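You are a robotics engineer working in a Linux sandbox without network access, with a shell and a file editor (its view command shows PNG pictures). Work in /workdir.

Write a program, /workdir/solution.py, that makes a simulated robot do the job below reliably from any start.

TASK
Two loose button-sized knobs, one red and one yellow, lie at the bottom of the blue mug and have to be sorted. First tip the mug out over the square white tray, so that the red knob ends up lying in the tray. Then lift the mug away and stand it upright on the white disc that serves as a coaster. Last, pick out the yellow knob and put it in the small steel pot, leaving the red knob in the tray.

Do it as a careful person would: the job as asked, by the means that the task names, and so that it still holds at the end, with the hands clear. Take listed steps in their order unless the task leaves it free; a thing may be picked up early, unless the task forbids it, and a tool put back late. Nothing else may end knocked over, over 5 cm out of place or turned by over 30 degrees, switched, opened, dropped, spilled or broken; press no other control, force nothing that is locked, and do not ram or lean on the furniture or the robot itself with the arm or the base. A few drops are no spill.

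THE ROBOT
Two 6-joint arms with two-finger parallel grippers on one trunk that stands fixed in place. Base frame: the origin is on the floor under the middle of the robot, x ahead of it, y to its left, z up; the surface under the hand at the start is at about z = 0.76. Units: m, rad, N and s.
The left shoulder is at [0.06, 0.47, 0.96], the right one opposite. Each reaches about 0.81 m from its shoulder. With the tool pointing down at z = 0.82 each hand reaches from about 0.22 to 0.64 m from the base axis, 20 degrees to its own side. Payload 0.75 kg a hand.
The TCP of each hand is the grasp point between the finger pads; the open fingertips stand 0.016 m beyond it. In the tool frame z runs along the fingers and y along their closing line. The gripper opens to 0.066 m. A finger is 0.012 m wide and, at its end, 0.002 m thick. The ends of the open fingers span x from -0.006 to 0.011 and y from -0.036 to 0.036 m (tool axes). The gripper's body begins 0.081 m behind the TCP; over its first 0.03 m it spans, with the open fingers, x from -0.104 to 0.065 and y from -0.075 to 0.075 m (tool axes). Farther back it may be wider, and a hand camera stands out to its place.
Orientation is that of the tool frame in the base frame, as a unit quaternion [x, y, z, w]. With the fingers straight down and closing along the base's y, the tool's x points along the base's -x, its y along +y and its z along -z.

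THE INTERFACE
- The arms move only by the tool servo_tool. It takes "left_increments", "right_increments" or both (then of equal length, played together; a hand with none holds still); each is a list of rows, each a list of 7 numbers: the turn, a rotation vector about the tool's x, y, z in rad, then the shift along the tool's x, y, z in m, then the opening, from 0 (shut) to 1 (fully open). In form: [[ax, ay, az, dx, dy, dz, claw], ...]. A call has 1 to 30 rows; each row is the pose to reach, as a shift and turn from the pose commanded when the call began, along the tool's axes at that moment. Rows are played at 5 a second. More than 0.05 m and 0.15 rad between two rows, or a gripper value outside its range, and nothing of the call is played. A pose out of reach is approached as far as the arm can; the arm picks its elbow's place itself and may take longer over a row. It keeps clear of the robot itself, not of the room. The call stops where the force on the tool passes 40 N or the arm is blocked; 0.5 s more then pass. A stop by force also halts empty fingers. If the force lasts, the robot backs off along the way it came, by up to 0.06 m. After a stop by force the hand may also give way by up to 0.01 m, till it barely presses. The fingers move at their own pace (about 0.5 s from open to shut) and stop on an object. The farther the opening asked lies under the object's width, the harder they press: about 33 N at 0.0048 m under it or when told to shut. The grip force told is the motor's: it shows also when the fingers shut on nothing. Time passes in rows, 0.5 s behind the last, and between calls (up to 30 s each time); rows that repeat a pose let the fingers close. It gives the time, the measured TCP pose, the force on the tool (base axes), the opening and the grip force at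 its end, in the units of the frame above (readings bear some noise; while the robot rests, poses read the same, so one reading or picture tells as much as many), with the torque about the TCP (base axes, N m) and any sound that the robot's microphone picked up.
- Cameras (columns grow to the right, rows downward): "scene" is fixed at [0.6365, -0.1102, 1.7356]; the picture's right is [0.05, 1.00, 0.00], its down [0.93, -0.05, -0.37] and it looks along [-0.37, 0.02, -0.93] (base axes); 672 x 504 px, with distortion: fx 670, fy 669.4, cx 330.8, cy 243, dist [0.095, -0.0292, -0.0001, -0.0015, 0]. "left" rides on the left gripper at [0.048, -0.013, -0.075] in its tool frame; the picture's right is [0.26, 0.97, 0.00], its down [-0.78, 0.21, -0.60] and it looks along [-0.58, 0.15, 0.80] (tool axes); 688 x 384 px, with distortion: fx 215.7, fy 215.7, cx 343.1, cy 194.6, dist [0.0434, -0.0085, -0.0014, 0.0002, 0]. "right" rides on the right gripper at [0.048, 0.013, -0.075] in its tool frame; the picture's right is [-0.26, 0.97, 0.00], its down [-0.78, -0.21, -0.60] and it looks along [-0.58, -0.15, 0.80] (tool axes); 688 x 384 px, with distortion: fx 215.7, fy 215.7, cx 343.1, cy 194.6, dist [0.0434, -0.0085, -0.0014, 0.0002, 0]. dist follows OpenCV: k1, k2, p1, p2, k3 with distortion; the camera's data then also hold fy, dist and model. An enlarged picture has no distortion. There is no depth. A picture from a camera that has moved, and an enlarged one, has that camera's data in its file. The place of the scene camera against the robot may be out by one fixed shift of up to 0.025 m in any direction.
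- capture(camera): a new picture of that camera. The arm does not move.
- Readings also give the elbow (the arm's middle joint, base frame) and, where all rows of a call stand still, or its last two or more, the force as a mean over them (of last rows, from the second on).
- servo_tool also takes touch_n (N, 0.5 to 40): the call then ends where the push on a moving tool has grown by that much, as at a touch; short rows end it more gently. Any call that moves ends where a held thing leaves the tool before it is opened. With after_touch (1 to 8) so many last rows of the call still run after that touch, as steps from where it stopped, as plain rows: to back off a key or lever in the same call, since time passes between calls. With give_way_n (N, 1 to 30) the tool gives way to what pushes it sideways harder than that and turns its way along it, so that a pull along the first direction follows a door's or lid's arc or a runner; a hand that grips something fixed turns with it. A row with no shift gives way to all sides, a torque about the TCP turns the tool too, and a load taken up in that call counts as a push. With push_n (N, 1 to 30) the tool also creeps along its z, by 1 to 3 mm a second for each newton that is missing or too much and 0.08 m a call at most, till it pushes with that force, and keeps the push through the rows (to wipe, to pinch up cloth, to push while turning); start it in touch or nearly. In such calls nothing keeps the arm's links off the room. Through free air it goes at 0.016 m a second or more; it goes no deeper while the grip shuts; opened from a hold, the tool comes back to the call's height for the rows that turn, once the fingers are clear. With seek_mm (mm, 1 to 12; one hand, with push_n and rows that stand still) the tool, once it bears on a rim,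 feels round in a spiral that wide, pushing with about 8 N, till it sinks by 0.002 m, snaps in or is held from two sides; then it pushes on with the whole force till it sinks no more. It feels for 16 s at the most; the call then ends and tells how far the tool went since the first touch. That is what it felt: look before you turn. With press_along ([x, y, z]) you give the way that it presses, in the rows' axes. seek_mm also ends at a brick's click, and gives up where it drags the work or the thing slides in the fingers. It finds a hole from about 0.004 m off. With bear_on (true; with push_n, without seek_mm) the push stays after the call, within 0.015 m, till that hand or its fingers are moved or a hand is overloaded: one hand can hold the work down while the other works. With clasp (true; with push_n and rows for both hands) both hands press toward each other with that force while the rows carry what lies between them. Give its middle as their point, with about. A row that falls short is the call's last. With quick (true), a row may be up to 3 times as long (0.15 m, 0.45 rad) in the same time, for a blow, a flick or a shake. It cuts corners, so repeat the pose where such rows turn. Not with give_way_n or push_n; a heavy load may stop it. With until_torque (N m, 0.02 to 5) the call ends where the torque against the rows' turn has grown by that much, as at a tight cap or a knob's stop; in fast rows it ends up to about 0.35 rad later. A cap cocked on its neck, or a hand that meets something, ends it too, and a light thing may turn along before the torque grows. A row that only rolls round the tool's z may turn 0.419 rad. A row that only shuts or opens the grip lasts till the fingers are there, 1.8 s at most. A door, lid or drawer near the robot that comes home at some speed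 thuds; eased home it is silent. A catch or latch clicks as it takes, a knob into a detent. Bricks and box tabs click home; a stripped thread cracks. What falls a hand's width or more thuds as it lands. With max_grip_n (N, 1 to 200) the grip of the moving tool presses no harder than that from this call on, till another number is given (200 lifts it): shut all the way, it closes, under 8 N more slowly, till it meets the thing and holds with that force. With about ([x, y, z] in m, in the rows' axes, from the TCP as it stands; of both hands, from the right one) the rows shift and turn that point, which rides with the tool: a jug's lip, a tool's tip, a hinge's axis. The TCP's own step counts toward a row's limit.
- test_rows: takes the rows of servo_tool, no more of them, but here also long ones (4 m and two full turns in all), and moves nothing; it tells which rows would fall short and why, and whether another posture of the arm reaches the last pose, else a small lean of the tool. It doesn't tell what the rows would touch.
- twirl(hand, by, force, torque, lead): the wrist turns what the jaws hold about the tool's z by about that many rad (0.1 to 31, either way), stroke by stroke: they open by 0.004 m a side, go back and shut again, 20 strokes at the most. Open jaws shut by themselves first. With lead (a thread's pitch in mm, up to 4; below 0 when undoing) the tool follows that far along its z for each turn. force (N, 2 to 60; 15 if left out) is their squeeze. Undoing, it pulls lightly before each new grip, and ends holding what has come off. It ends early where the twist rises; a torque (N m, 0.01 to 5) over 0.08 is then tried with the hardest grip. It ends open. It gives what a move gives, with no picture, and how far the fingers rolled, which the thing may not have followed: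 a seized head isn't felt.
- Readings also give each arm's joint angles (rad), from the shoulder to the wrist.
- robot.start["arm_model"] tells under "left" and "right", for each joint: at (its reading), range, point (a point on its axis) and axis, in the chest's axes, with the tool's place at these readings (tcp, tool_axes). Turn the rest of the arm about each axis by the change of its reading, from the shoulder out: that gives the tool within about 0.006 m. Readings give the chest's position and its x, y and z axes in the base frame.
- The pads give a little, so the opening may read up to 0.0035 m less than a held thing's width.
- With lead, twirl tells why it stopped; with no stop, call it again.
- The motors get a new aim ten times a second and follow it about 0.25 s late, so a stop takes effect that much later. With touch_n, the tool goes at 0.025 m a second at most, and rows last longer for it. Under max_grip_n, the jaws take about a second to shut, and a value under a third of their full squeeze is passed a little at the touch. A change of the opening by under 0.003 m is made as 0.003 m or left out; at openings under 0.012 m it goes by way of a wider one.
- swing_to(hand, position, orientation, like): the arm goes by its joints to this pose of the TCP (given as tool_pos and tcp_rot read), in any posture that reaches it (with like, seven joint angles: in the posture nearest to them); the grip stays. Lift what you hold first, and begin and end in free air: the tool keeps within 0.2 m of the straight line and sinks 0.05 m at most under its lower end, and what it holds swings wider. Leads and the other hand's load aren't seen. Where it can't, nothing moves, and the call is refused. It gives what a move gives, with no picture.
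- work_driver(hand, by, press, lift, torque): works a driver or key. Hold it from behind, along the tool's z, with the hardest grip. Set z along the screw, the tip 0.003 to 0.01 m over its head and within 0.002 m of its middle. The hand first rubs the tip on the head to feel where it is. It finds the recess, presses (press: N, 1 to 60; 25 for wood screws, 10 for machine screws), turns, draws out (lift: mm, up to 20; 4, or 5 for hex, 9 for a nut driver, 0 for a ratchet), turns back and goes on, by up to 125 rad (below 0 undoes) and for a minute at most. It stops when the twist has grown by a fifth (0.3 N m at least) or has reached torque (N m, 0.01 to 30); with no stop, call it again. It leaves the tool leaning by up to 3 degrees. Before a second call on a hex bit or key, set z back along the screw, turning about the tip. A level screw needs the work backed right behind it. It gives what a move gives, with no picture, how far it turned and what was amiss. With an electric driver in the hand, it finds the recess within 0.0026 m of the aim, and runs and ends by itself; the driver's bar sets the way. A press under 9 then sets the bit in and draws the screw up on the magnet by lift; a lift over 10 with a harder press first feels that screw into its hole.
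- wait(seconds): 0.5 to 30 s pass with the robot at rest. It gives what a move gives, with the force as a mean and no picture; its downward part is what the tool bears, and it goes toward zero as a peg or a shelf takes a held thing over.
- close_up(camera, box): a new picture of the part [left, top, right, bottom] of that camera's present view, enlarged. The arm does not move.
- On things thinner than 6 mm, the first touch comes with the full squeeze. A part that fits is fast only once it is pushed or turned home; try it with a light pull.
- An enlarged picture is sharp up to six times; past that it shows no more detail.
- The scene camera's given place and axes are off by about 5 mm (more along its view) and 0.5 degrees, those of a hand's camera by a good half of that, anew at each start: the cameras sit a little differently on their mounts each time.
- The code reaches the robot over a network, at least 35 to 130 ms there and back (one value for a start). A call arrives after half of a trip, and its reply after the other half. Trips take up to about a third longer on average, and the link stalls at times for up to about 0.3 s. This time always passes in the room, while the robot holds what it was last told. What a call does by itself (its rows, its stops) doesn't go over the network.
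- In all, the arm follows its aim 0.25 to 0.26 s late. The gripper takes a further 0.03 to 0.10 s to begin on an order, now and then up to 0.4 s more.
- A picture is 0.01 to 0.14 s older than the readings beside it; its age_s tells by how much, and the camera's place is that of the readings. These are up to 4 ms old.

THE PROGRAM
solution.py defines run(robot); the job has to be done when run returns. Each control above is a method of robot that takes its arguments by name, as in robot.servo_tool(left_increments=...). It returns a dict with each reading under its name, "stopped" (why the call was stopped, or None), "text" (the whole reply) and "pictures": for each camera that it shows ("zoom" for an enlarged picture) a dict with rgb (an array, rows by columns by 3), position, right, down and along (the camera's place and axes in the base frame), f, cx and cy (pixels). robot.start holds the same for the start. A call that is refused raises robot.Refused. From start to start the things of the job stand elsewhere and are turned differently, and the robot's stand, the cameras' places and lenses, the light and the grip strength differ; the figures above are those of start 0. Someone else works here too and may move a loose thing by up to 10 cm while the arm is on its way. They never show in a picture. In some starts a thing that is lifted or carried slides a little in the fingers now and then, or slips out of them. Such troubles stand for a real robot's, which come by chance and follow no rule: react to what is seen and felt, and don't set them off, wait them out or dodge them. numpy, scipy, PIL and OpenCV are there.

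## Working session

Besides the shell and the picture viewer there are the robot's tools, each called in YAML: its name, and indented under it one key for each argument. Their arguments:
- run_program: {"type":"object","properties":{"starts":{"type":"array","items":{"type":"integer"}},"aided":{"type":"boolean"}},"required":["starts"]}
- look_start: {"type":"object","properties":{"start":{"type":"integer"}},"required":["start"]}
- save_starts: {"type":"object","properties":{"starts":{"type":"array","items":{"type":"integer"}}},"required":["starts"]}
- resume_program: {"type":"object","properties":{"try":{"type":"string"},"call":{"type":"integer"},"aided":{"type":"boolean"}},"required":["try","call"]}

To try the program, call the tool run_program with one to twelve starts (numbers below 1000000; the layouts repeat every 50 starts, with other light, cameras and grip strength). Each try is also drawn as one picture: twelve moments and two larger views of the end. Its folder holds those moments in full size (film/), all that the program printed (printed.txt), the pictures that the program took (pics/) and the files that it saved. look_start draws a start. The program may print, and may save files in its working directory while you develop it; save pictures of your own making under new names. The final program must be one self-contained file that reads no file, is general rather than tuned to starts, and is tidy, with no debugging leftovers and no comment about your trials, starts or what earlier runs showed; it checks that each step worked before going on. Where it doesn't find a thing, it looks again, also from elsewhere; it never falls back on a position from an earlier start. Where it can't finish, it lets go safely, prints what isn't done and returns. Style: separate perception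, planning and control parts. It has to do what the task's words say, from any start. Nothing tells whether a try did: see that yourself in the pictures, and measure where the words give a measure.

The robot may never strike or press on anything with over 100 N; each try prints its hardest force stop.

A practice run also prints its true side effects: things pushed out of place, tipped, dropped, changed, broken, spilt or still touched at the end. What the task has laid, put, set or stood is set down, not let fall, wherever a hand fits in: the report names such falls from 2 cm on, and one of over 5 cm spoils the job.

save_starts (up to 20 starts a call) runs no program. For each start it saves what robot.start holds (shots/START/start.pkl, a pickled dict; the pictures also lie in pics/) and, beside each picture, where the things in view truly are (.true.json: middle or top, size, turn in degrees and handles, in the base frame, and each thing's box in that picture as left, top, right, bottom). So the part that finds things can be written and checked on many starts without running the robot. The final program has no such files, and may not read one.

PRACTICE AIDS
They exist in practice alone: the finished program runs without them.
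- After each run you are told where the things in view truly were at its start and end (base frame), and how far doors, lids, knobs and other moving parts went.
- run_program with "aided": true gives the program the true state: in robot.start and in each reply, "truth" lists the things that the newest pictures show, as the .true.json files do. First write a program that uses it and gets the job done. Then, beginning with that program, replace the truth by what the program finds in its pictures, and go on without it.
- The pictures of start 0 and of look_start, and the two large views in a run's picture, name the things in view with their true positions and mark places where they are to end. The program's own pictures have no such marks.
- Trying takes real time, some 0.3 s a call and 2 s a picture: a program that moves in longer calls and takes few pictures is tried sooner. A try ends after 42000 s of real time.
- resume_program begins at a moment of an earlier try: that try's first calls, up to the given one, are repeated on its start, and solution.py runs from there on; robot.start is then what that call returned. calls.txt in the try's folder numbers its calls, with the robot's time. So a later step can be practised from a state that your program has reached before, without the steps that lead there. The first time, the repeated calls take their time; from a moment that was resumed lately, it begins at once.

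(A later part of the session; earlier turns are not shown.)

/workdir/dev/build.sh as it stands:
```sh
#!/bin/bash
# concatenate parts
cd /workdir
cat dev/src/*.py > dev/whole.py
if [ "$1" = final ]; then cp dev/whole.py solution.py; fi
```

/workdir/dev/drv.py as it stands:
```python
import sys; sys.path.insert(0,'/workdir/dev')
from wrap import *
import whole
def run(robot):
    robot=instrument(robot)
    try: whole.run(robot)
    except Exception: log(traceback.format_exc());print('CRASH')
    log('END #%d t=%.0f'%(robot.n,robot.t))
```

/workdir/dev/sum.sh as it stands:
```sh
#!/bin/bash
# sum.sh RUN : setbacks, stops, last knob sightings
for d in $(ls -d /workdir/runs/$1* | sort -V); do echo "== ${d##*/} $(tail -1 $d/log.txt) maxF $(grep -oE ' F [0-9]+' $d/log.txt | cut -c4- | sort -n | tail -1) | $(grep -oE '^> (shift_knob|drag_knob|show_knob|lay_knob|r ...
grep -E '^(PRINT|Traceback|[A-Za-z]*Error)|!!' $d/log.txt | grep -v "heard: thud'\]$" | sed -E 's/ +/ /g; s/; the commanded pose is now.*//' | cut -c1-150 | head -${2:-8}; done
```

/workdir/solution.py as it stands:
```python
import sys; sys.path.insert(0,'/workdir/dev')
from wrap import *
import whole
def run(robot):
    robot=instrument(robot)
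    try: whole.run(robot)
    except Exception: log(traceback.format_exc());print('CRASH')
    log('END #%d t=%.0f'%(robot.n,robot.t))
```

```bash
cd /workdir && cat dev/src/e_job.py
```

```text
# ======================================================================================
# The job
# ======================================================================================

# The tool's height over the table at which the fingers still clear the pot's rim.
POT_DEPTH = 0.049
# The least difference in yellowness that tells the knobs apart, in square millimetres.
CLEAR_COLOUR = 20


class Job:
    """The steps of the job. Each looks before it acts and checks what came of it."""

    def __init__(self, robot):
        self.robot, self.world = robot, World()
        self.hands = {side: Hand(robot, self.world, side) for side in SHOULDER}
        self.left, self.right = self.hands["left"], self.hands["right"]
        self.cameras = Cameras(robot, self.world, self.hands)
        self.steps = {"find the things": self.survey, "tip the mug out over the tray": self.tip_mug,
                      "stand the mug on the disc": self.rest_mug, "put the yellow knob in the pot": self.sort_knobs}
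        self.to_do = list(self.steps)
        # The way back from pouring, which the next step begins with.
        self.way_back = []
        self.mug_tipped, self.pourings = False, 0

    def work(self):
        setbacks = 0
        while self.to_do:
            try:
                self.steps[self.to_do[0]]()
                del self.to_do[0]
            except Setback as setback:
                setbacks += 1
                if setbacks > 14:
                    raise
                print("Trying again: %s." % setback)
                self.recover()

    def go_back(self, step, reason):
        """Take the job up again at an earlier step."""
        self.to_do = list(self.steps)[list(self.steps.values()).index(step):]
        raise Setback(reason)

    def recover(self):
        """Take account of what has slipped, and draw the empty hands back."""
        for hand in self.hands.values():
            if hand.slipped:
                if hand.hold.name == "mug":
                    self.leave_mug(hand, 0.03)
                hand.hold = None
            if hand.hold is None:
                if hand.tool[2, 3] < TABLE + 0.16:
                    hand.follow([shifted(backed(hand.tool, 0.04), 0.03 * Z)], step=0.015)
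                self.park(hand)

    def give_up(self):
        """Set down whatever is still held, and draw the hands back."""
        for hand in self.hands.values():
            if hand.hold and not hand.slipped:
                if hand.hold.name == "mug":
                    self.set_mug_aside(hand)
                else:
                    self.lay_knob(hand, 0.0)
        self.recover()

    # ---- moving and looking ----

    @staticmethod
    def lookout(side, x=0.23, y=0.32, z=1.17, lean=0.2, inward=0.3):
        """A pose high on a hand's own side, from which its camera overlooks the table."""
        sign = np.sign(SHOULDER[side][1])
        return pose(pointing(-sign * inward, lean), [x, sign * y, z])

    def way(self, hand, goal, margin=0.025):
        return transit(Room(self.world), hand.side, hand.tool, goal, hand.points, margin)

    def travel(self, hand, goal):
        path = self.way(hand, goal)
        return path is not None and hand.follow(path, step=0.04)

    def park(self, hand):
        hand.opening = 0.0 if hand.hold else 1.0
        goal = self.lookout(hand.side)
        if np.linalg.norm((hand.tool - goal)[:3, 3]) > 0.05 and not self.travel(hand, goal):
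            hand.follow([shifted(hand.tool, 0.1 * Z), goal])

    def make_room(self, hand):
        """Get the other arm out of this one's way."""
        self.park(self.left if hand is self.right else self.right)

    def survey(self):
        """Find all four things, from as many places as it takes."""
        for hand in self.hands.values():
            hand.follow([self.lookout(hand.side)], step=0.04)
        for place in (None, (0.26, 0.2, 1.12, 0.15, 0.0), (0.3, 0.36, 1.08, 0.0, 0.6), (0.22, 0.25, 1.2, 0.35, -0.2)):
            for name in ("right", "left", "scene") if place else ("scene", "right", "left"):
                if place and name in self.hands:
                    self.hands[name].follow([self.lookout(name, *place)], step=0.04)
                self.cameras.look(name, *self.unconfirmed())
            if place and not self.unconfirmed():
                break
        if self.world.known != set(OUTLINES):
            raise Failure("not found: " + ", ".join(sorted(set(OUTLINES) - self.world.known)))
        for name in self.unconfirmed():
            self.locate(self.nearer_hand(self.world.place(name)), name)
        self.world.widen_free_span()
        for hand in (self.left, self.right):
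            self.calibrate(hand)

    def calibrate(self, hand):
        """Let a hand's camera see its fingertips before the tray's white floor."""
        for choice in range(3):
            self.confirm("tray", self.others(hand), np.inf)
            tray = self.world.place("tray")
            target = tray + 0.05 * heading(bearing(SHOULDER[hand.side] - tray))
            if self.overlook(hand, target, 0.15, choice) and self.world.fit_fingers(self.cameras.picture(hand.side)):
                return

    def unconfirmed(self):
        return [name for name in OUTLINES if not self.world.confirmed(name)]

    def overlook(self, hand, target, distance, choice=0):
        """Bring a point before a hand's camera; tells whether that could be done."""
        self.make_room(hand)
        hand.opening = 1.0
        options = list(vantages(self.world, hand.side, target, distance))
        return bool(options) and self.travel(hand, options[choice % len(options)])

    def locate(self, hand, name, distance=0.3):
        """Bring a thing before a hand's camera, looking from elsewhere if it isn't where it was."""
        turn_seen = name != "mug"
        for attempt in range(6):
            target = self.world.place(name) + 0.04 * Z
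            arrived = self.overlook(hand, target, distance + 0.02 * attempt, attempt)
            seen = self.cameras.look(hand.side, name) if arrived else set()
            turn_seen |= "turn" in seen
            if not (name in seen and turn_seen):
                for other in self.others(hand):
                    turn_seen |= "turn" in self.cameras.look(other, *({name} - seen))
            if name in seen and turn_seen and level_length(self.world.place(name) - target) < 0.04:
                return
        raise Failure("the %s can't be found" % name)

    def others(self, hand):
        """The cameras that a hand doesn't carry."""
        return ["scene"] + [side for side in self.hands if side != hand.side]

    def confirm(self, name, cameras, within=0.015):
        """Make sure, with as many of these cameras as it takes, that a thing hasn't been moved."""
        before = self.world.place(name)
        for camera in cameras:
            if name in self.cameras.look(camera, name) and self.world.confirmed(name):
                break
        if np.linalg.norm(self.world.place(name) - before) > within:
            raise Setback("the %s has been moved" % name)

    # ---- the mug ----

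    def take_mug(self, hand, suits):
        """Pinch the mug's wall, by a grip that suits, and lift it a little."""
        self.locate(hand, "mug")
        self.world.widen_free_span()
        grip = self.mug_grip(hand, suits)
        if grip is None:
            raise Setback("the %s hand can't reach the mug" % hand.side)
        self.lift_mug(hand, self.close_in(hand, grip, RIM_OPENING), grip)

    def lift_mug(self, hand, tool, grip):
        self.world.mug_handled = True
        if not 0.002 < hand.grip(0) < 0.009:
            hand.grip(RIM_OPENING)
            raise Setback("the fingers missed the mug's wall")
        self.world.known.discard("mug")
        hand.hold = Hold("mug", grip)
        hand.move([shifted(tool, 0.03 * Z)], step=0.008)

    def mug_grip(self, hand, suits):
        room = Room(self.world, without=["mug"])
        grips = [] if self.world.mug_fallen else plan_rim_grips(room, hand.side)
        return next((grip for grip in grips if suits(room, grip)), None)

    def close_in(self, hand, grip, opening):
        """Bring the fingers astride the mug's wall, watching that it stays where it was. Returns the tool's pose."""
        planned = self.world.thing("mug")
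        hand.opening = opening / FULL_OPENING
        for height in (0.075, 0.05):
            goal = backed(self.world.thing("mug") @ grip, height)
            hand.move(self.way(hand, goal) if height > 0.06 else [goal], 0.004)
            seen = self.cameras.look(hand.side)
            shift = twist_between(planned, self.world.thing("mug"))
            moved = np.linalg.norm(shift[3:]) > 0.02 or np.linalg.norm(shift[:3]) > 0.3
            if moved or ("mug" not in seen and height < 0.06):
                raise Setback("the mug is not where it was")
        tool = self.world.thing("mug") @ grip
        hand.move([backed(tool, 0.05)], 0.0025)
        hand.move([tool], step=0.012)
        hand.settle(tool, 0.003, tries=2)
        return tool

    def check_hold(self, hand):
        """See how the mug sits in the fingers now; tells whether it is still held deep."""
        view = self.cameras.view(hand.side)
        grip = held_mug(view, self.world.mount(view), hand.hold.grip)
        if grip is not None:
            hand.hold = Hold("mug", grip)
        return grip is not None and grip[2, 3] < MUG_HEIGHT - 0.4 * RIM_DEPTH

    def leave_mug(self, hand, spread):
        """Take the mug to stand where the hand has last held it."""
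        mug = hand.tool @ inverse(hand.hold.grip)
        standing = upright(apply(mug, MUG_HEIGHT / 2 * Z), bearing(mug[:3, 0]))
        self.world.assume("mug", standing, [spread, spread, 25 * spread])
        hand.hold = None

    def stand_mug(self, hand, spots, before_landing):
        """Carry the mug low to the first of these spots that allows it, set it down there and rise out of it."""
        self.check_hold(hand)
        room, choices = Room(self.world), itertools.product(spots, (0.02, 0.008))
        ways = (plan_set_down(room, hand.side, hand.tool, hand.hold.grip, spot, margin) for spot, margin in choices)
        way = next(filter(None, ways), None)
        if way is None:
            raise Failure("there is no way to set the mug down")
        path, mug = way
        hand.move(path, step=0.02, angle=0.1)
        before_landing()
        self.check_hold(hand)
        tool = mug @ hand.hold.grip
        hand.move([backed(tool, 0.025)], 0.003)
        hand.move([backed(tool, 0.01)], step=0.007)
        hand.follow([backed(tool, -0.008)], step=0.004)
        hand.relax()
        self.leave_mug(hand, 0.006)
        hand.grip(RIM_OPENING)
        hand.follow([backed(hand.tool, 0.065)], step=0.015)

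    def set_mug_aside(self, hand):
        """Stand the held mug on a free spot that both hands reach or, failing that, where it is."""
        cameras = self.others(hand)
        self.confirm("tray", cameras, np.inf)
        for camera in cameras if self.mug_tipped else []:
            self.spot_knobs(camera, lambda: self.world.inside("tray"))
        foot = (hand.tool @ inverse(hand.hold.grip))[:2, 3]
        spots = plan_handover(Room(self.world)) + [np.r_[foot, self.world.level(foot)]]
        self.stand_mug(hand, spots, lambda: self.confirm("tray", cameras))

    def raise_mug(self):
        """Take the fallen mug by its rim and stand it up. If no hand reaches its mouth, turn that round instead."""
        options = plan_raisings(Room(self.world, without=["mug"]))
        if not options:
            return self.swivel_mug()
        side, place, slant = options[0]
        hand = self.hands[side]
        self.make_room(hand)
        self.close_in(hand, rim_grip(*place, slant), RIM_OPENING + rim_span(slant))
        for tool, width in raising_steps(self.world.thing("mug"), place, slant):
            hand.move([tool], step=0.006)
            hand.grip(width)
        self.lift_mug(hand, tool, rim_grip(*place))
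        self.set_mug_aside(hand)

    def swivel_mug(self):
        options = plan_swivels(Room(self.world, without=["mug"]))
        if not options:
            raise Failure("the fallen mug can't be reached")
        side, path = options[0]
        hand = self.hands[side]
        self.make_room(hand)
        hand.opening = 1.0
        hand.move(self.way(hand, backed(path[0], 0.05)), 0.003)
        self.confirm("mug", [side])
        hand.move([shifted(tool, -0.012 * Z) for tool in path], step=0.008, angle=0.06)
        hand.move([shifted(path[-1], 0.05 * Z)], step=0.012)
        motion = path[-1] @ inverse(path[0])
        self.world.assume("mug", motion @ self.world.thing("mug"))

    def recover_mug(self):
        """See where the mug has got to, and stand it up if it has fallen over."""
        for _ in range(5):
            self.locate(self.nearer_hand(self.world.place("mug")), "mug")
            if not self.world.mug_fallen:
                return
            self.raise_mug()
        raise Failure("the mug can't be stood up")

    def hold_mug(self, suits=lambda room, grip: True):
        """Have the mug in the left hand. If that can't reach it, the right hand first brings it nearer."""
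        if self.left.hold:
            return
        if self.world.mug_handled and not self.right.hold:
            self.recover_mug()
        if self.right.hold or self.mug_grip(self.left, suits) is None:
            if not self.right.hold:
                self.take_mug(self.right, lambda room, grip: True)
            self.set_mug_aside(self.right)
        self.take_mug(self.left, suits)

    def ask_for_new_grip(self, hand):
        self.set_mug_aside(hand)
        raise Setback("the mug needs a new grip")

    def tip_mug(self):
        def allows_tipping(room, grip):
            return plan_tipping(room, "left", backed(self.world.thing("mug") @ grip, 0.03), grip)

        hand = self.left
        self.hold_mug(allows_tipping)
        self.confirm("tray", self.others(hand), np.inf)
        # A knob that has stayed in the mug needs a steeper slope.
        further = 0.2 * min(self.pourings, 2)
        plan = self.check_hold(hand) and plan_tipping(Room(self.world), hand.side, hand.tool, hand.hold.grip, further)
        if not plan:
            self.ask_for_new_grip(hand)
        lining_up, tilting, beyond = plan
        hand.move(lining_up, step=0.02, angle=0.1)
        self.confirm("tray", self.others(hand))
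        if not self.check_hold(hand):
            self.ask_for_new_grip(hand)
        self.mug_tipped = True
        hand.move(tilting, step=0.015, angle=0.055)
        hand.settle(tilting[-1], 0.004)
        hand.move(beyond[:8], angle=0.012)
        hand.move(beyond[8:], angle=0.03)
        self.robot.wait(seconds=1.0)
        self.pourings += 1
        self.way_back = [shifted(tool, 0.015 * Z) for tool in (tilting + beyond)[::-1]]

    def view_tray_from_right(self):
        """The pose farthest from the left arm in which the right hand's camera overlooks the tray."""
        options = vantages(self.world, "right", self.world.place("tray") + 0.1 * Z, 0.28)
        return min(options, key=lambda tool: tool[1, 3], default=self.lookout("right"))

    def knobs_are_out(self):
        """Whether both knobs show in the tray, to the cameras that the mug leaves free."""
        seen = set()
        for camera, closer in (("right", False), ("scene", False), ("right", True)):
            if len(seen) < 2 and (not closer or self.travel(self.right, self.view_tray_from_right())):
                seen.update(self.spot_knobs(camera, lambda: self.world.inside("tray")))
                seen &= set(self.world.knobs)
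        self.park(self.right)
        return len(seen) > 1

    def check_before_resting(self):
        """The mug is put away only once it has been emptied, or has been tipped a second time."""
        if self.pourings < 2 and not self.knobs_are_out():
            self.go_back(self.tip_mug, "the knobs don't both show in the tray")
        self.confirm("disc", ["scene", "left"])

    def mug_is_on_disc(self):
        world = self.world
        standing = "mug" in world.known and not world.mug_fallen
        return standing and level_length(world.place("mug") - world.place("disc")) < 0.014

    def rest_mug(self):
        hand, way_back, self.way_back = self.left, self.way_back, []
        if way_back:
            hand.follow(way_back, step=0.015, angle=0.055)
        if not self.mug_is_on_disc():
            self.hold_mug()
            self.confirm("disc", self.others(hand), np.inf)
            self.stand_mug(hand, [self.world.place("disc") + DISC_HEIGHT * Z], self.check_before_resting)
        self.locate(hand, "mug")
        self.confirm("disc", ["left", "scene"], np.inf)
        if not self.mug_is_on_disc():
            raise Setback("the mug is off the middle of the disc")

    # ---- the knobs ----

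    def spot_knobs(self, camera, area):
        return self.world.note_knobs(self.cameras.knobs_in(camera, area))

    def nearer_hand(self, point):
        return self.left if point[1] > -0.05 else self.right

    def holds_knob(self, name):
        """Look into the pot or the mug for a knob."""
        for choice in range(3):
            self.locate(self.left, name)
            if self.overlook(self.left, self.world.place(name), 0.24, choice) and \
                    self.cameras.knobs_in("left", lambda: self.world.inside(name)):
                return True
        return False

    def inspect(self, knob, choice=0):
        """Look at a knob from close by; tells whether it was seen."""
        hand = self.nearer_hand(knob.centre)
        arrived = self.overlook(hand, knob.centre, 0.19, choice)
        return arrived and knob in self.spot_knobs(hand.side, lambda: self.world.around(knob))

    def count_knobs(self):
        """Account for both knobs. Leaves those that lie in the open in the world; returns how many are in the pot."""
        world, sightings = self.world, Counter()

        def sure():
            """The knobs that have been seen twice; those seen once get a second look."""
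            for knob in [knob for knob, count in sightings.items() if count == 1]:
                if knob in world.knobs and sum(sightings[other] > 1 for other in world.knobs) < 2:
                    sightings[knob] += 1 if self.inspect(knob) else -1
            return [knob for knob, count in sightings.most_common() if count > 1 and knob in world.knobs][:2]

        for hand in self.hands.values():
            self.park(hand)
        self.confirm("tray", ["scene", "right", "left"], np.inf)
        for camera in ("right", "left", "scene"):
            sightings.update(self.spot_knobs(camera, lambda: world.inside("tray")))
        potted = len(sure()) < 2 and self.holds_knob("pot")
        for corner in itertools.product((-0.06, 0.06), repeat=2):
            target = apply(world.thing("tray"), np.array([*corner, 0]))
            hand = self.nearer_hand(target)
            if len(sure()) + potted < 2 and self.overlook(hand, target, 0.27):
                sightings.update(self.spot_knobs(hand.side, lambda: world.inside("tray")))
        world.knobs = sure()
        if len(world.knobs) + potted < 2 and self.holds_knob("mug"):
            self.go_back(self.tip_mug, "a knob is still in the mug")
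        middles = [np.array([x, y, TABLE]) for x in (0.29, 0.46) for y in np.arange(-0.42, 0.5, 0.17)]
        likeliest = (world.place("tray") + world.place("pot")) / 2
        for middle in sorted(middles, key=lambda point: np.linalg.norm(point - likeliest)):
            hand = self.nearer_hand(middle)
            if len(sure()) + potted < 2 and self.overlook(hand, middle, 0.3):
                sightings.update(self.spot_knobs(hand.side, lambda: world.on_table(middle, 0.1)))
        world.knobs = sure()
        if len(world.knobs) + potted != 2:
            raise Setback("the two knobs can't be made out")
        return potted

    def colours_are_clear(self):
        return np.ptp([knob.yellowness for knob in self.world.knobs]) > CLEAR_COLOUR

    def sort_knobs(self):
        world = self.world
        for hand in self.hands.values():
            if hand.hold:
                self.lay_knob(hand, 0.0)
        for _ in range(8):
            potted = self.count_knobs()
            for choice, knob in itertools.product((0, 4), [] if potted else list(world.knobs)):
                if not self.colours_are_clear():
                    self.inspect(knob, choice)
            if len(world.knobs) + potted != 2:
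                continue
            red, *yellow = sorted(world.knobs, key=lambda knob: knob.yellowness)
            if potted and red.yellowness > CLEAR_COLOUR:
                raise Failure("the wrong knob is in the pot")
            if not world.in_tray(red.centre):
                self.shift_knob(red)
            elif yellow:
                self.pot_knob(yellow[0])
            elif self.mug_is_on_disc():
                return
            else:
                self.go_back(self.rest_mug, "the mug is no longer on the disc")
        raise Failure("the knobs can't be sorted")

    def pot_knob(self, knob):
        """Bring the knob that is taken for the yellow one to the pot, or at least nearer to that."""
        # Where two knobs touch, the colour of one may have been put down to the other.
        apart = np.ptp([other.centre for other in self.world.knobs], axis=0).max() > 0.03
        hand, clear = self.left, apart and self.colours_are_clear()
        if not self.take_knob(hand, knob):
            return self.shift_knob(knob)
        if not clear:
            knob.yellowness = self.held_colour(hand)
            if knob.yellowness < CLEAR_COLOUR:
                return self.lay_knob(hand, knob.yellowness)
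        self.confirm("pot", self.others(hand), np.inf)
        for _ in range(3):
            before = self.world.place("pot")
            way = plan_lowering(Room(self.world), hand.side, hand.tool, before + POT_DEPTH * Z, hand.points, 0.08)
            hand.move(way and way[0], 0.004, step=0.025, angle=0.12)
            seen = any("pot" in self.cameras.look(camera, "pot") for camera in [hand.side] + self.others(hand))
            if seen and np.linalg.norm(self.world.place("pot") - before) < 0.015:
                return self.leave_in_pot(hand, pose(way[1][:3, :3], self.world.place("pot") + POT_DEPTH * Z))
        self.lay_knob(hand, knob.yellowness)

    def shift_knob(self, knob):
        """Bring a knob to a clear spot in the tray, or drag it free if no hand can pinch it."""
        for hand in (self.left, self.right):
            if self.take_knob(hand, knob):
                return self.lay_knob(hand, knob.yellowness)
        for hand in sorted(self.hands.values(), key=lambda hand: np.linalg.norm(knob.centre - SHOULDER[hand.side])):
            if self.drag_knob(hand, knob):
                return
        raise Setback("a knob can't be reached")

    def hover(self, hand, knob, plan):
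        """Come to just short of the pose that `plan()` gives for a knob, correcting by sight.

        Returns that pose, or None if the plan gives none.
        """
        tool = plan()
        for _ in range(4):
            if tool is None:
                break
            self.make_room(hand)
            goal = backed(tool, 0.045)
            near = np.abs(twist_between(hand.tool, goal) / [0.2, 0.2, 0.2, 0.015, 0.015, 0.015]).max() < 1
            hand.move([goal] if near else self.way(hand, goal, 0.015), 0.002)
            if knob not in self.spot_knobs(hand.side, lambda: self.world.around(knob)):
                raise Setback("the knob is not where it was")
            before, tool = tool, plan()
            if tool is not None and distance_between(before, tool) < 0.003:
                break
        return tool

    def take_knob(self, hand, knob):
        """Pinch a knob and lift it a little; tells whether this hand has a way to."""
        def plan():
            options = plan_knob_pinches(Room(self.world, without=[knob]), hand.side, knob)
            if not options:
                return None
            pinch = min(options[:4], key=lambda option: round(angle_between(hand.tool, option.axes), 2))
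            hand.opening = pinch.opening / FULL_OPENING
            return knob_pinch(knob, pinch.axes, pinch.offset)

        tool = self.hover(hand, knob, plan)
        if tool is None:
            return False
        hand.move([backed(tool, 0.03)], 0.0015, step=0.01)
        hand.move([tool], step=0.007)
        hand.settle(tool, 0.002, tries=2)
        opening = hand.reading.width
        if not 0.012 < hand.grip(0) < 0.026:
            hand.grip(opening)
            raise Setback("the fingers missed the knob")
        self.world.knobs.remove(knob)
        hand.hold = Hold("knob", inverse(knob.place) @ tool)
        hand.move([backed(tool, 0.035)], step=0.01)
        if not any("tray" in self.cameras.look(camera) for camera in ["scene", *self.hands]):
            self.release_knob(hand, tool, 0.035)
            raise Setback("the tray came up with the knob")
        return True

    def drag_knob(self, hand, knob):
        """Pull a knob into the open with shut fingertips; tells whether this hand has a way to."""
        def plan():
            options = plan_drags(Room(self.world, without=[knob]), hand.side, knob)[:3]
            return min(options, key=lambda option: round(angle_between(hand.tool, option[0]), 2), default=(None, None))

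        if self.hover(hand, knob, lambda: plan()[0]) is None:
            return False
        first, last = plan()
        hand.opening = 0.0
        hand.move([shifted(first, 0.012 * Z)], 0.0015, step=0.01)
        hand.follow([shifted(first, -0.005 * Z), shifted(last, -0.005 * Z), shifted(last, 0.04 * Z)], step=0.004)
        return True

    def held_colour(self, hand):
        """How much yellower the held knob is than the other, seen afresh now that they are apart."""
        for other in self.world.knobs:
            other.yellowness = 0.0
        for camera in self.others(hand):
            self.spot_knobs(camera, lambda: self.world.inside("tray"))
        view = self.cameras.view(hand.side)
        colour = yellowness(view, self.world.mount(view), apply(inverse(hand.hold.grip), 1.2 * KNOB_POINTS))
        colour -= sum(other.yellowness for other in self.world.knobs)
        return colour if abs(colour) > CLEAR_COLOUR else colour + self.show_knob(hand)

    def show_knob(self, hand):
        """Turn the underside of the held knob to the right hand's camera; returns the yellowness seen on it."""
        viewer, vantage = self.right, self.view_tray_from_right()
        hand.move(plan_showing(Room(self.world), hand.side, hand.tool, hand.points, apply(vantage, CAMERA_IN_TOOL)))
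        self.travel(viewer, vantage)
        knob = apply(hand.tool @ inverse(hand.hold.grip), 2 * KNOB_POINTS)
        view = self.cameras.zoom(viewer.side, knob)
        colour = yellowness(view, self.world.camera(view), knob) if view else 0.0
        self.park(viewer)
        return colour

    def lay_knob(self, hand, colour):
        """Put the held knob down on a clear spot in the tray."""
        room = Room(self.world)
        spot = plan_clear_spots(room)[0]
        way = plan_lowering(room, hand.side, hand.tool, spot + (hand.load[:, 2].max() + 0.001) * Z, hand.points, 0.04)
        hand.move(way and way[0], 0.003, step=0.025, angle=0.12)
        self.release_knob(hand, way[1], 0.04)
        hand.move([backed(way[1], 0.04)], step=0.015)
        self.world.knobs.append(Knob(shifted(STANCES[0], spot), colour))

    def release_knob(self, hand, tool, hover):
        """Go straight down to a pose and open the fingers a little."""
        hand.move([shifted(tool, hover * Z)], 0.002)
        hand.move([tool], step=0.01)
        hand.settle(tool, 0.002, tries=2)
        hand.hold = None
        hand.grip(hand.reading.width + 0.006)

    def leave_in_pot(self, hand, tool):
        """Let the knob go deep in the pot. The fingers come out shut, so that they can't catch on its rim."""
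        self.release_knob(hand, tool, 0.075)
        if hand.grip(0) > 0.009:
            hand.move([shifted(tool, 0.01 * Z)])
            hand.grip(hand.reading.width + 0.007)
            hand.grip(0)
        hand.move([shifted(tool, 0.075 * Z)], step=0.015)


def run(robot):
    job, troubles = Job(robot), (Failure, robot.Refused, np.linalg.LinAlgError)
    try:
        job.work()
        for hand in job.hands.values():
            job.park(hand)
    except troubles as failure:
        print("Stopping: %s. Not done: %s." % (failure, "; ".join(job.to_do) or "draw the hands back"))
        try:
            job.give_up()
        except troubles as second:
            print("The hands could not be cleared: %s." % second)
```

```bash
cd /workdir && dev/build.sh && cp dev/drv.py solution.py && cmp dev/whole.py <(cat dev/src/*.py) && echo ok; grep -lE '^> (shift_knob|drag_knob)' runs/04*/log.txt runs/03*/log.txt 2>/dev/null | head -20
```

```text
ok
runs/043_start22/log.txt
runs/044_start70/log.txt
runs/032_start69/log.txt
runs/033_start103/log.txt
runs/034_start107/log.txt
runs/035_start150/log.txt
runs/038_start22/log.txt
```

run_program:
  starts: [70,69,103,107,150,22]
  aided: true

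```text
start 70: the program ran to its end; ended at 281 s after 176 calls; force stops 1, the hardest at 40 N; side effects: none; picture: runs/046_start70/film.png
truly, at the start (base frame, m): mug middle [0.473, -0.382, 0.807], turned 8.0 degrees; badge tub middle [0.426, -0.106, 0.775], turned -86.0 degrees; spare knob middle [0.444, -0.386, 0.775], turned 8.0 degrees; badge tub top [0.426, -0.106, 0.763], turned -86.0 degrees; blank disc middle [0.477, 0.142, 0.761], turned 92.0 degrees; spare knob middle [0.466, -0.383, 0.775], turned 8.0 degrees; cleaning pot middle [0.334, 0.161, 0.803], turned 152.0 degrees; cassette recorder stop key middle [0.58, 0.093, 0.819], slid to -0.0 (shut 0.0, open 0.003); cassette recorder forward key middle [0.58, 0.124, 0.819], slid to -0.0 (shut 0.0, open 0.003); mixer second channel fader middle [0.604, -0.069, 0.829], slid to 0.0 (shut 0.0, open 0.066); cassette recorder rewind key middle [0.58, 0.155, 0.819], slid to -0.0 (shut 0.0, open 0.003); mixer third channel fader middle [0.604, -0.123, 0.829], slid to 0.0 (shut 0.0, open 0.066); mixer first channel fader middle [0.637, -0.015, 0.829], slid to 0.033 (shut 0.0, open 0.066); cassette recorder play key middle [0.58, 0.186, 0.819], slid to -0.0 (shut 0.0, open 0.003); mixer sixth channel fader middle [0.604, -0.285, 0.829], slid to 0.0 (shut 0.0, open 0.066); cassette recorder level knob middle [0.633, 0.099, 0.825], turned to 135.0 degrees (shut 0.0, open 270.0)
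truly, at the end (base frame, m): mug middle [0.487, 0.151, 0.809], turned 61.0 degrees; badge tub middle [0.426, -0.106, 0.775], turned -86.0 degrees; spare knob middle [0.427, 0.002, 0.773], turned -115.0 degrees; badge tub top [0.426, -0.106, 0.763], turned -86.0 degrees; blank disc middle [0.478, 0.141, 0.761], turned 92.0 degrees; spare knob middle [0.311, 0.181, 0.772], turned -64.0 degrees; cleaning pot middle [0.334, 0.161, 0.803], turned 152.0 degrees
truly, parts that move: cassette recorder stop key slides from 0 (shut) to 3 (open) mm: -0 at the start, -0 to -0 on the way, -0 at the end; cassette recorder forward key slides from 0 (shut) to 3 (open) mm: -0 at the start, -0 to -0 on the way, -0 at the end; mixer second channel fader slides from 0 (shut) to 66 (open) mm: 0 at the start, 0 to 0 on the way, 0 at the end; cassette recorder rewind key slides from 0 (shut) to 3 (open) mm: -0 at the start, -0 to -0 on the way, -0 at the end; mixer third channel fader slides from 0 (shut) to 66 (open) mm: 0 at the start, 0 to 0 on the way, 0 at the end; mixer first channel fader slides from 0 (shut) to 66 (open) mm: 33 at the start, 33 to 33 on the way, 33 at the end; cassette recorder play key slides from 0 (shut) to 3 (open) mm: -0 at the start, -0 to -0 on the way, -0 at the end; mixer sixth channel fader slides from 0 (shut) to 66 (open) mm: 0 at the start, 0 to 0 on the way, 0 at the end

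start 69: the program ran to its end; ended at 212 s after 133 calls; force stops 0; side effects: none; picture: runs/046_start69/film.png
truly, at the start (base frame, m): mug middle [0.467, -0.365, 0.807], turned -90.0 degrees; badge tub middle [0.37, -0.04, 0.775], turned -90.0 degrees; badge tub top [0.37, -0.04, 0.763], turned -90.0 degrees; blank disc middle [0.423, 0.221, 0.761], turned 87.0 degrees; spare knob middle [0.467, -0.358, 0.775], turned -90.0 degrees; cleaning pot middle [0.293, 0.214, 0.803], turned 172.0 degrees; cassette recorder stop key middle [0.53, 0.093, 0.819], slid to -0.0 (shut 0.0, open 0.003); cassette recorder forward key middle [0.53, 0.124, 0.819], slid to -0.0 (shut 0.0, open 0.003); cassette recorder rewind key middle [0.53, 0.155, 0.819], slid to -0.0 (shut 0.0, open 0.003); mixer second channel fader middle [0.554, -0.069, 0.829], slid to 0.0 (shut 0.0, open 0.066); cassette recorder play key middle [0.53, 0.186, 0.819], slid to -0.0 (shut 0.0, open 0.003); cassette recorder level knob middle [0.583, 0.099, 0.825], turned to 135.0 degrees (shut 0.0, open 270.0); mixer first channel fader middle [0.587, -0.015, 0.829], slid to 0.033 (shut 0.0, open 0.066); cassette recorder record key middle [0.53, 0.217, 0.819], slid to -0.0 (shut 0.0, open 0.003); mixer third channel fader middle [0.554, -0.123, 0.829], slid to 0.0 (shut 0.0, open 0.066); mixer fourth channel fader middle [0.554, -0.177, 0.829], slid to 0.0 (shut 0.0, open 0.066)
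truly, at the end (base frame, m): mug middle [0.425, 0.234, 0.809], turned 98.0 degrees; badge tub middle [0.37, -0.04, 0.775], turned -90.0 degrees; spare knob middle [0.331, -0.071, 0.773], turned 63.0 degrees; badge tub top [0.37, -0.04, 0.763], turned -90.0 degrees; blank disc middle [0.423, 0.221, 0.761], turned 87.0 degrees; spare knob middle [0.293, 0.217, 0.773], turned -146.0 degrees; cleaning pot middle [0.293, 0.214, 0.803], turned 172.0 degrees
truly, parts that move: cassette recorder stop key slides from 0 (shut) to 3 (open) mm: -0 at the start, -0 to -0 on the way, -0 at the end; cassette recorder forward key slides from 0 (shut) to 3 (open) mm: -0 at the start, -0 to -0 on the way, -0 at the end; cassette recorder rewind key slides from 0 (shut) to 3 (open) mm: -0 at the start, -0 to -0 on the way, -0 at the end; mixer second channel fader slides from 0 (shut) to 66 (open) mm: 0 at the start, 0 to 0 on the way, 0 at the end; cassette recorder play key slides from 0 (shut) to 3 (open) mm: -0 at the start, -0 to -0 on the way, -0 at the end; cassette recorder level knob turns from 0 (shut) to 270 (open) degrees: 135 at the start, 135 to 135 on the way, 135 at the end; mixer first channel fader slides from 0 (shut) to 66 (open) mm: 33 at the start, 33 to 33 on the way, 33 at the end; cassette recorder record key slides from 0 (shut) to 3 (open) mm: -0 at the start, -0 to -0 on the way, -0 at the end

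start 103: the program ran to its end; ended at 211 s after 132 calls; force stops 0; side effects: none; picture: runs/046_start103/film.png
truly, at the start (base frame, m): mug middle [0.444, -0.315, 0.807], turned 145.0 degrees; badge tub middle [0.355, -0.048, 0.775], turned 87.0 degrees; spare knob middle [0.468, -0.331, 0.775], turned 145.0 degrees; badge tub top [0.355, -0.048, 0.763], turned 87.0 degrees; blank disc middle [0.43, 0.241, 0.761], turned -89.0 degrees; spare knob middle [0.45, -0.319, 0.775], turned 145.0 degrees; cleaning pot middle [0.273, 0.147, 0.803], turned -177.0 degrees; cassette recorder stop key middle [0.53, 0.093, 0.819], slid to -0.0 (shut 0.0, open 0.003); cassette recorder forward key middle [0.53, 0.124, 0.819], slid to -0.0 (shut 0.0, open 0.003); cassette recorder rewind key middle [0.53, 0.155, 0.819], slid to -0.0 (shut 0.0, open 0.003); mixer second channel fader middle [0.554, -0.069, 0.829], slid to 0.0 (shut 0.0, open 0.066); cassette recorder play key middle [0.53, 0.186, 0.819], slid to -0.0 (shut 0.0, open 0.003); mixer first channel fader middle [0.587, -0.015, 0.829], slid to 0.033 (shut 0.0, open 0.066); cassette recorder level knob middle [0.583, 0.099, 0.825], turned to 135.0 degrees (shut 0.0, open 270.0); mixer third channel fader middle [0.554, -0.123, 0.829], slid to 0.0 (shut 0.0, open 0.066); cassette recorder record key middle [0.53, 0.217, 0.819], slid to -0.0 (shut 0.0, open 0.003)
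truly, at the end (base frame, m): mug middle [0.437, 0.223, 0.809], turned -73.0 degrees; badge tub middle [0.355, -0.048, 0.775], turned 87.0 degrees; spare knob middle [0.328, 0.005, 0.773], turned -139.0 degrees; badge tub top [0.355, -0.048, 0.763], turned 87.0 degrees; blank disc middle [0.431, 0.24, 0.761], turned -89.0 degrees; spare knob middle [0.252, 0.15, 0.773], turned -171.0 degrees; cleaning pot middle [0.273, 0.147, 0.803], turned -177.0 degrees
truly, parts that move: cassette recorder stop key slides from 0 (shut) to 3 (open) mm: -0 at the start, -0 to -0 on the way, -0 at the end; cassette recorder forward key slides from 0 (shut) to 3 (open) mm: -0 at the start, -0 to -0 on the way, -0 at the end; cassette recorder rewind key slides from 0 (shut) to 3 (open) mm: -0 at the start, -0 to -0 on the way, -0 at the end; mixer second channel fader slides from 0 (shut) to 66 (open) mm: 0 at the start, 0 to 0 on the way, 0 at the end; cassette recorder play key slides from 0 (shut) to 3 (open) mm: -0 at the start, -0 to -0 on the way, -0 at the end; mixer first channel fader slides from 0 (shut) to 66 (open) mm: 33 at the start, 33 to 33 on the way, 33 at the end; cassette recorder level knob turns from 0 (shut) to 270 (open) degrees: 135 at the start, 135 to 135 on the way, 135 at the end; mixer third channel fader slides from 0 (shut) to 66 (open) mm: 0 at the start, 0 to 0 on the way, 0 at the end

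start 107: the program ran to its end; ended at 199 s after 132 calls; force stops 0; side effects: none; picture: runs/046_start107/film.png
truly, at the start (base frame, m): mug middle [0.362, -0.306, 0.807], turned -78.0 degrees; badge tub middle [0.367, -0.096, 0.775], turned 89.0 degrees; spare knob middle [0.356, -0.277, 0.775], turned -78.0 degrees; badge tub top [0.367, -0.096, 0.763], turned 89.0 degrees; blank disc middle [0.43, 0.17, 0.761], turned -90.0 degrees; spare knob middle [0.36, -0.299, 0.775], turned -78.0 degrees; cleaning pot middle [0.333, 0.298, 0.803], turned 28.0 degrees; mixer sixth channel fader middle [0.554, -0.285, 0.829], slid to 0.0 (shut 0.0, open 0.066); mixer fifth channel fader middle [0.554, -0.231, 0.829], slid to 0.0 (shut 0.0, open 0.066); mixer fourth channel fader middle [0.554, -0.177, 0.829], slid to 0.0 (shut 0.0, open 0.066); cassette recorder stop key middle [0.53, 0.093, 0.819], slid to -0.0 (shut 0.0, open 0.003); cassette recorder forward key middle [0.53, 0.124, 0.819], slid to -0.0 (shut 0.0, open 0.003); cassette recorder rewind key middle [0.53, 0.155, 0.819], slid to -0.0 (shut 0.0, open 0.003); mixer main fader middle [0.62, -0.368, 0.829], slid to 0.066 (shut 0.0, open 0.066); mixer third channel fader middle [0.554, -0.123, 0.829], slid to 0.0 (shut 0.0, open 0.066); cassette recorder play key middle [0.53, 0.186, 0.819], slid to -0.0 (shut 0.0, open 0.003)
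truly, at the end (base frame, m): mug middle [0.437, 0.183, 0.809], turned 76.0 degrees; badge tub middle [0.355, -0.03, 0.775], turned 89.0 degrees; spare knob middle [0.393, 0.011, 0.773], turned -52.0 degrees; badge tub top [0.355, -0.03, 0.763], turned 89.0 degrees; blank disc middle [0.431, 0.168, 0.761], turned -90.0 degrees; spare knob middle [0.306, 0.312, 0.772], turned -134.0 degrees; cleaning pot middle [0.333, 0.298, 0.803], turned 28.0 degrees
truly, parts that move: mixer sixth channel fader slides from 0 (shut) to 66 (open) mm: 0 at the start, 0 to 0 on the way, 0 at the end; mixer fifth channel fader slides from 0 (shut) to 66 (open) mm: 0 at the start, 0 to 0 on the way, 0 at the end; mixer fourth channel fader slides from 0 (shut) to 66 (open) mm: 0 at the start, 0 to 0 on the way, 0 at the end; cassette recorder stop key slides from 0 (shut) to 3 (open) mm: -0 at the start, -0 to -0 on the way, -0 at the end; cassette recorder forward key slides from 0 (shut) to 3 (open) mm: -0 at the start, -0 to -0 on the way, -0 at the end; cassette recorder rewind key slides from 0 (shut) to 3 (open) mm: -0 at the start, -0 to -0 on the way, -0 at the end; mixer main fader slides from 0 (shut) to 66 (open) mm: 66 at the start, 66 to 66 on the way, 66 at the end; mixer third channel fader slides from 0 (shut) to 66 (open) mm: 0 at the start, 0 to 0 on the way, 0 at the end

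start 150: the program ran to its end; ended at 223 s after 140 calls; force stops 0; side effects: none; picture: runs/046_start150/film.png
truly, at the start (base frame, m): mug middle [0.455, -0.344, 0.807], turned 37.0 degrees; badge tub middle [0.402, -0.071, 0.775], turned -82.0 degrees; spare knob middle [0.432, -0.362, 0.775], turned 37.0 degrees; badge tub top [0.402, -0.071, 0.763], turned -82.0 degrees; blank disc middle [0.48, 0.17, 0.761], turned -90.0 degrees; spare knob middle [0.45, -0.348, 0.775], turned 37.0 degrees; cleaning pot middle [0.357, 0.151, 0.803], turned -101.0 degrees; cassette recorder stop key middle [0.58, 0.093, 0.819], slid to -0.0 (shut 0.0, open 0.003); cassette recorder forward key middle [0.58, 0.124, 0.819], slid to -0.0 (shut 0.0, open 0.003); cassette recorder rewind key middle [0.58, 0.155, 0.819], slid to -0.0 (shut 0.0, open 0.003); mixer second channel fader middle [0.604, -0.069, 0.829], slid to 0.0 (shut 0.0, open 0.066); cassette recorder play key middle [0.58, 0.186, 0.819], slid to -0.0 (shut 0.0, open 0.003); mixer first channel fader middle [0.637, -0.015, 0.829], slid to 0.033 (shut 0.0, open 0.066); cassette recorder level knob middle [0.633, 0.099, 0.825], turned to 135.0 degrees (shut 0.0, open 270.0); mixer fifth channel fader middle [0.604, -0.231, 0.829], slid to 0.0 (shut 0.0, open 0.066); mixer sixth channel fader middle [0.604, -0.285, 0.829], slid to 0.0 (shut 0.0, open 0.066)
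truly, at the end (base frame, m): mug middle [0.474, 0.184, 0.809], turned 104.0 degrees; badge tub middle [0.403, -0.07, 0.775], turned -82.0 degrees; spare knob middle [0.292, -0.016, 0.773], turned -122.0 degrees; badge tub top [0.403, -0.07, 0.763], turned -82.0 degrees; blank disc middle [0.481, 0.169, 0.761], turned -90.0 degrees; spare knob middle [0.368, 0.158, 0.773], turned -42.0 degrees; cleaning pot middle [0.357, 0.151, 0.803], turned -101.0 degrees
truly, parts that move: cassette recorder stop key slides from 0 (shut) to 3 (open) mm: -0 at the start, -0 to -0 on the way, -0 at the end; cassette recorder forward key slides from 0 (shut) to 3 (open) mm: -0 at the start, -0 to -0 on the way, -0 at the end; cassette recorder rewind key slides from 0 (shut) to 3 (open) mm: -0 at the start, -0 to -0 on the way, -0 at the end; mixer second channel fader slides from 0 (shut) to 66 (open) mm: 0 at the start, 0 to 0 on the way, 0 at the end; cassette recorder play key slides from 0 (shut) to 3 (open) mm: -0 at the start, -0 to -0 on the way, -0 at the end; mixer first channel fader slides from 0 (shut) to 66 (open) mm: 33 at the start, 33 to 33 on the way, 33 at the end; cassette recorder level knob turns from 0 (shut) to 270 (open) degrees: 135 at the start, 135 to 135 on the way, 135 at the end; mixer fifth channel fader slides from 0 (shut) to 66 (open) mm: 0 at the start, 0 to 0 on the way, 0 at the end

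start 22: the program ran to its end; ended at 224 s after 143 calls; force stops 0; side effects: none; picture: runs/046_start22/film.png
truly, at the start (base frame, m): mug middle [0.332, -0.344, 0.807], turned 102.0 degrees; badge tub middle [0.329, -0.114, 0.775], turned -4.0 degrees; spare knob middle [0.338, -0.372, 0.775], turned 102.0 degrees; badge tub top [0.329, -0.114, 0.763], turned -4.0 degrees; blank disc middle [0.43, 0.12, 0.761], turned -90.0 degrees; spare knob middle [0.334, -0.35, 0.775], turned 102.0 degrees; cleaning pot middle [0.278, 0.126, 0.803], turned -31.0 degrees; drum machine first step key middle [0.529, -0.546, 0.808], slid to -0.0 (shut 0.0, open 0.003); cassette recorder stop key middle [0.53, 0.043, 0.819], slid to -0.0 (shut 0.0, open 0.003); mixer sixth channel fader middle [0.554, -0.335, 0.829], slid to 0.0 (shut 0.0, open 0.066); cassette recorder forward key middle [0.53, 0.074, 0.819], slid to -0.0 (shut 0.0, open 0.003); drum machine second step key middle [0.529, -0.581, 0.808], slid to -0.0 (shut 0.0, open 0.003); cassette recorder rewind key middle [0.53, 0.105, 0.819], slid to -0.0 (shut 0.0, open 0.003); drum machine third step key middle [0.529, -0.617, 0.808], slid to -0.0 (shut 0.0, open 0.003); mixer second channel fader middle [0.554, -0.119, 0.829], slid to 0.0 (shut 0.0, open 0.066); mixer fifth channel fader middle [0.554, -0.281, 0.829], slid to 0.0 (shut 0.0, open 0.066)
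truly, at the end (base frame, m): mug middle [0.434, 0.092, 0.809], turned -100.0 degrees; badge tub middle [0.329, -0.114, 0.775], turned -4.0 degrees; spare knob middle [0.437, -0.063, 0.773], turned 37.0 degrees; badge tub top [0.329, -0.114, 0.763], turned -4.0 degrees; blank disc middle [0.432, 0.116, 0.761], turned -90.0 degrees; spare knob middle [0.278, 0.131, 0.773], turned -62.0 degrees; cleaning pot middle [0.278, 0.126, 0.803], turned -31.0 degrees
truly, parts that move: drum machine first step key slides from 0 (shut) to 3 (open) mm: -0 at the start, -0 to -0 on the way, -0 at the end; cassette recorder stop key slides from 0 (shut) to 3 (open) mm: -0 at the start, -0 to -0 on the way, -0 at the end; mixer sixth channel fader slides from 0 (shut) to 66 (open) mm: 0 at the start, 0 to 0 on the way, 0 at the end; cassette recorder forward key slides from 0 (shut) to 3 (open) mm: -0 at the start, -0 to -0 on the way, -0 at the end; drum machine second step key slides from 0 (shut) to 3 (open) mm: -0 at the start, -0 to -0 on the way, -0 at the end; cassette recorder rewind key slides from 0 (shut) to 3 (open) mm: -0 at the start, -0 to -0 on the way, -0 at the end; drum machine third step key slides from 0 (shut) to 3 (open) mm: -0 at the start, -0 to -0 on the way, -0 at the end; mixer second channel fader slides from 0 (shut) to 66 (open) mm: 0 at the start, 0 to 0 on the way, 0 at the end
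```

```bash
cd /workdir && dev/sum.sh 046 8
```

```text
== 046_start22 END #143 t=224 maxF 33 | 
== 046_start69 END #133 t=212 maxF 35 | 
== 046_start70 END #176 t=281 maxF 34 | shift_knob lay_knob 
 !! #66 t=121.5 stopped in row 16 (left hand): the force on the tool passed its limit at 40 N (the readings are from after the stop)
== 046_start103 END #132 t=211 maxF 28 | 
== 046_start107 END #132 t=198 maxF 27 | 
== 046_start150 END #140 t=223 maxF 31 | 
```

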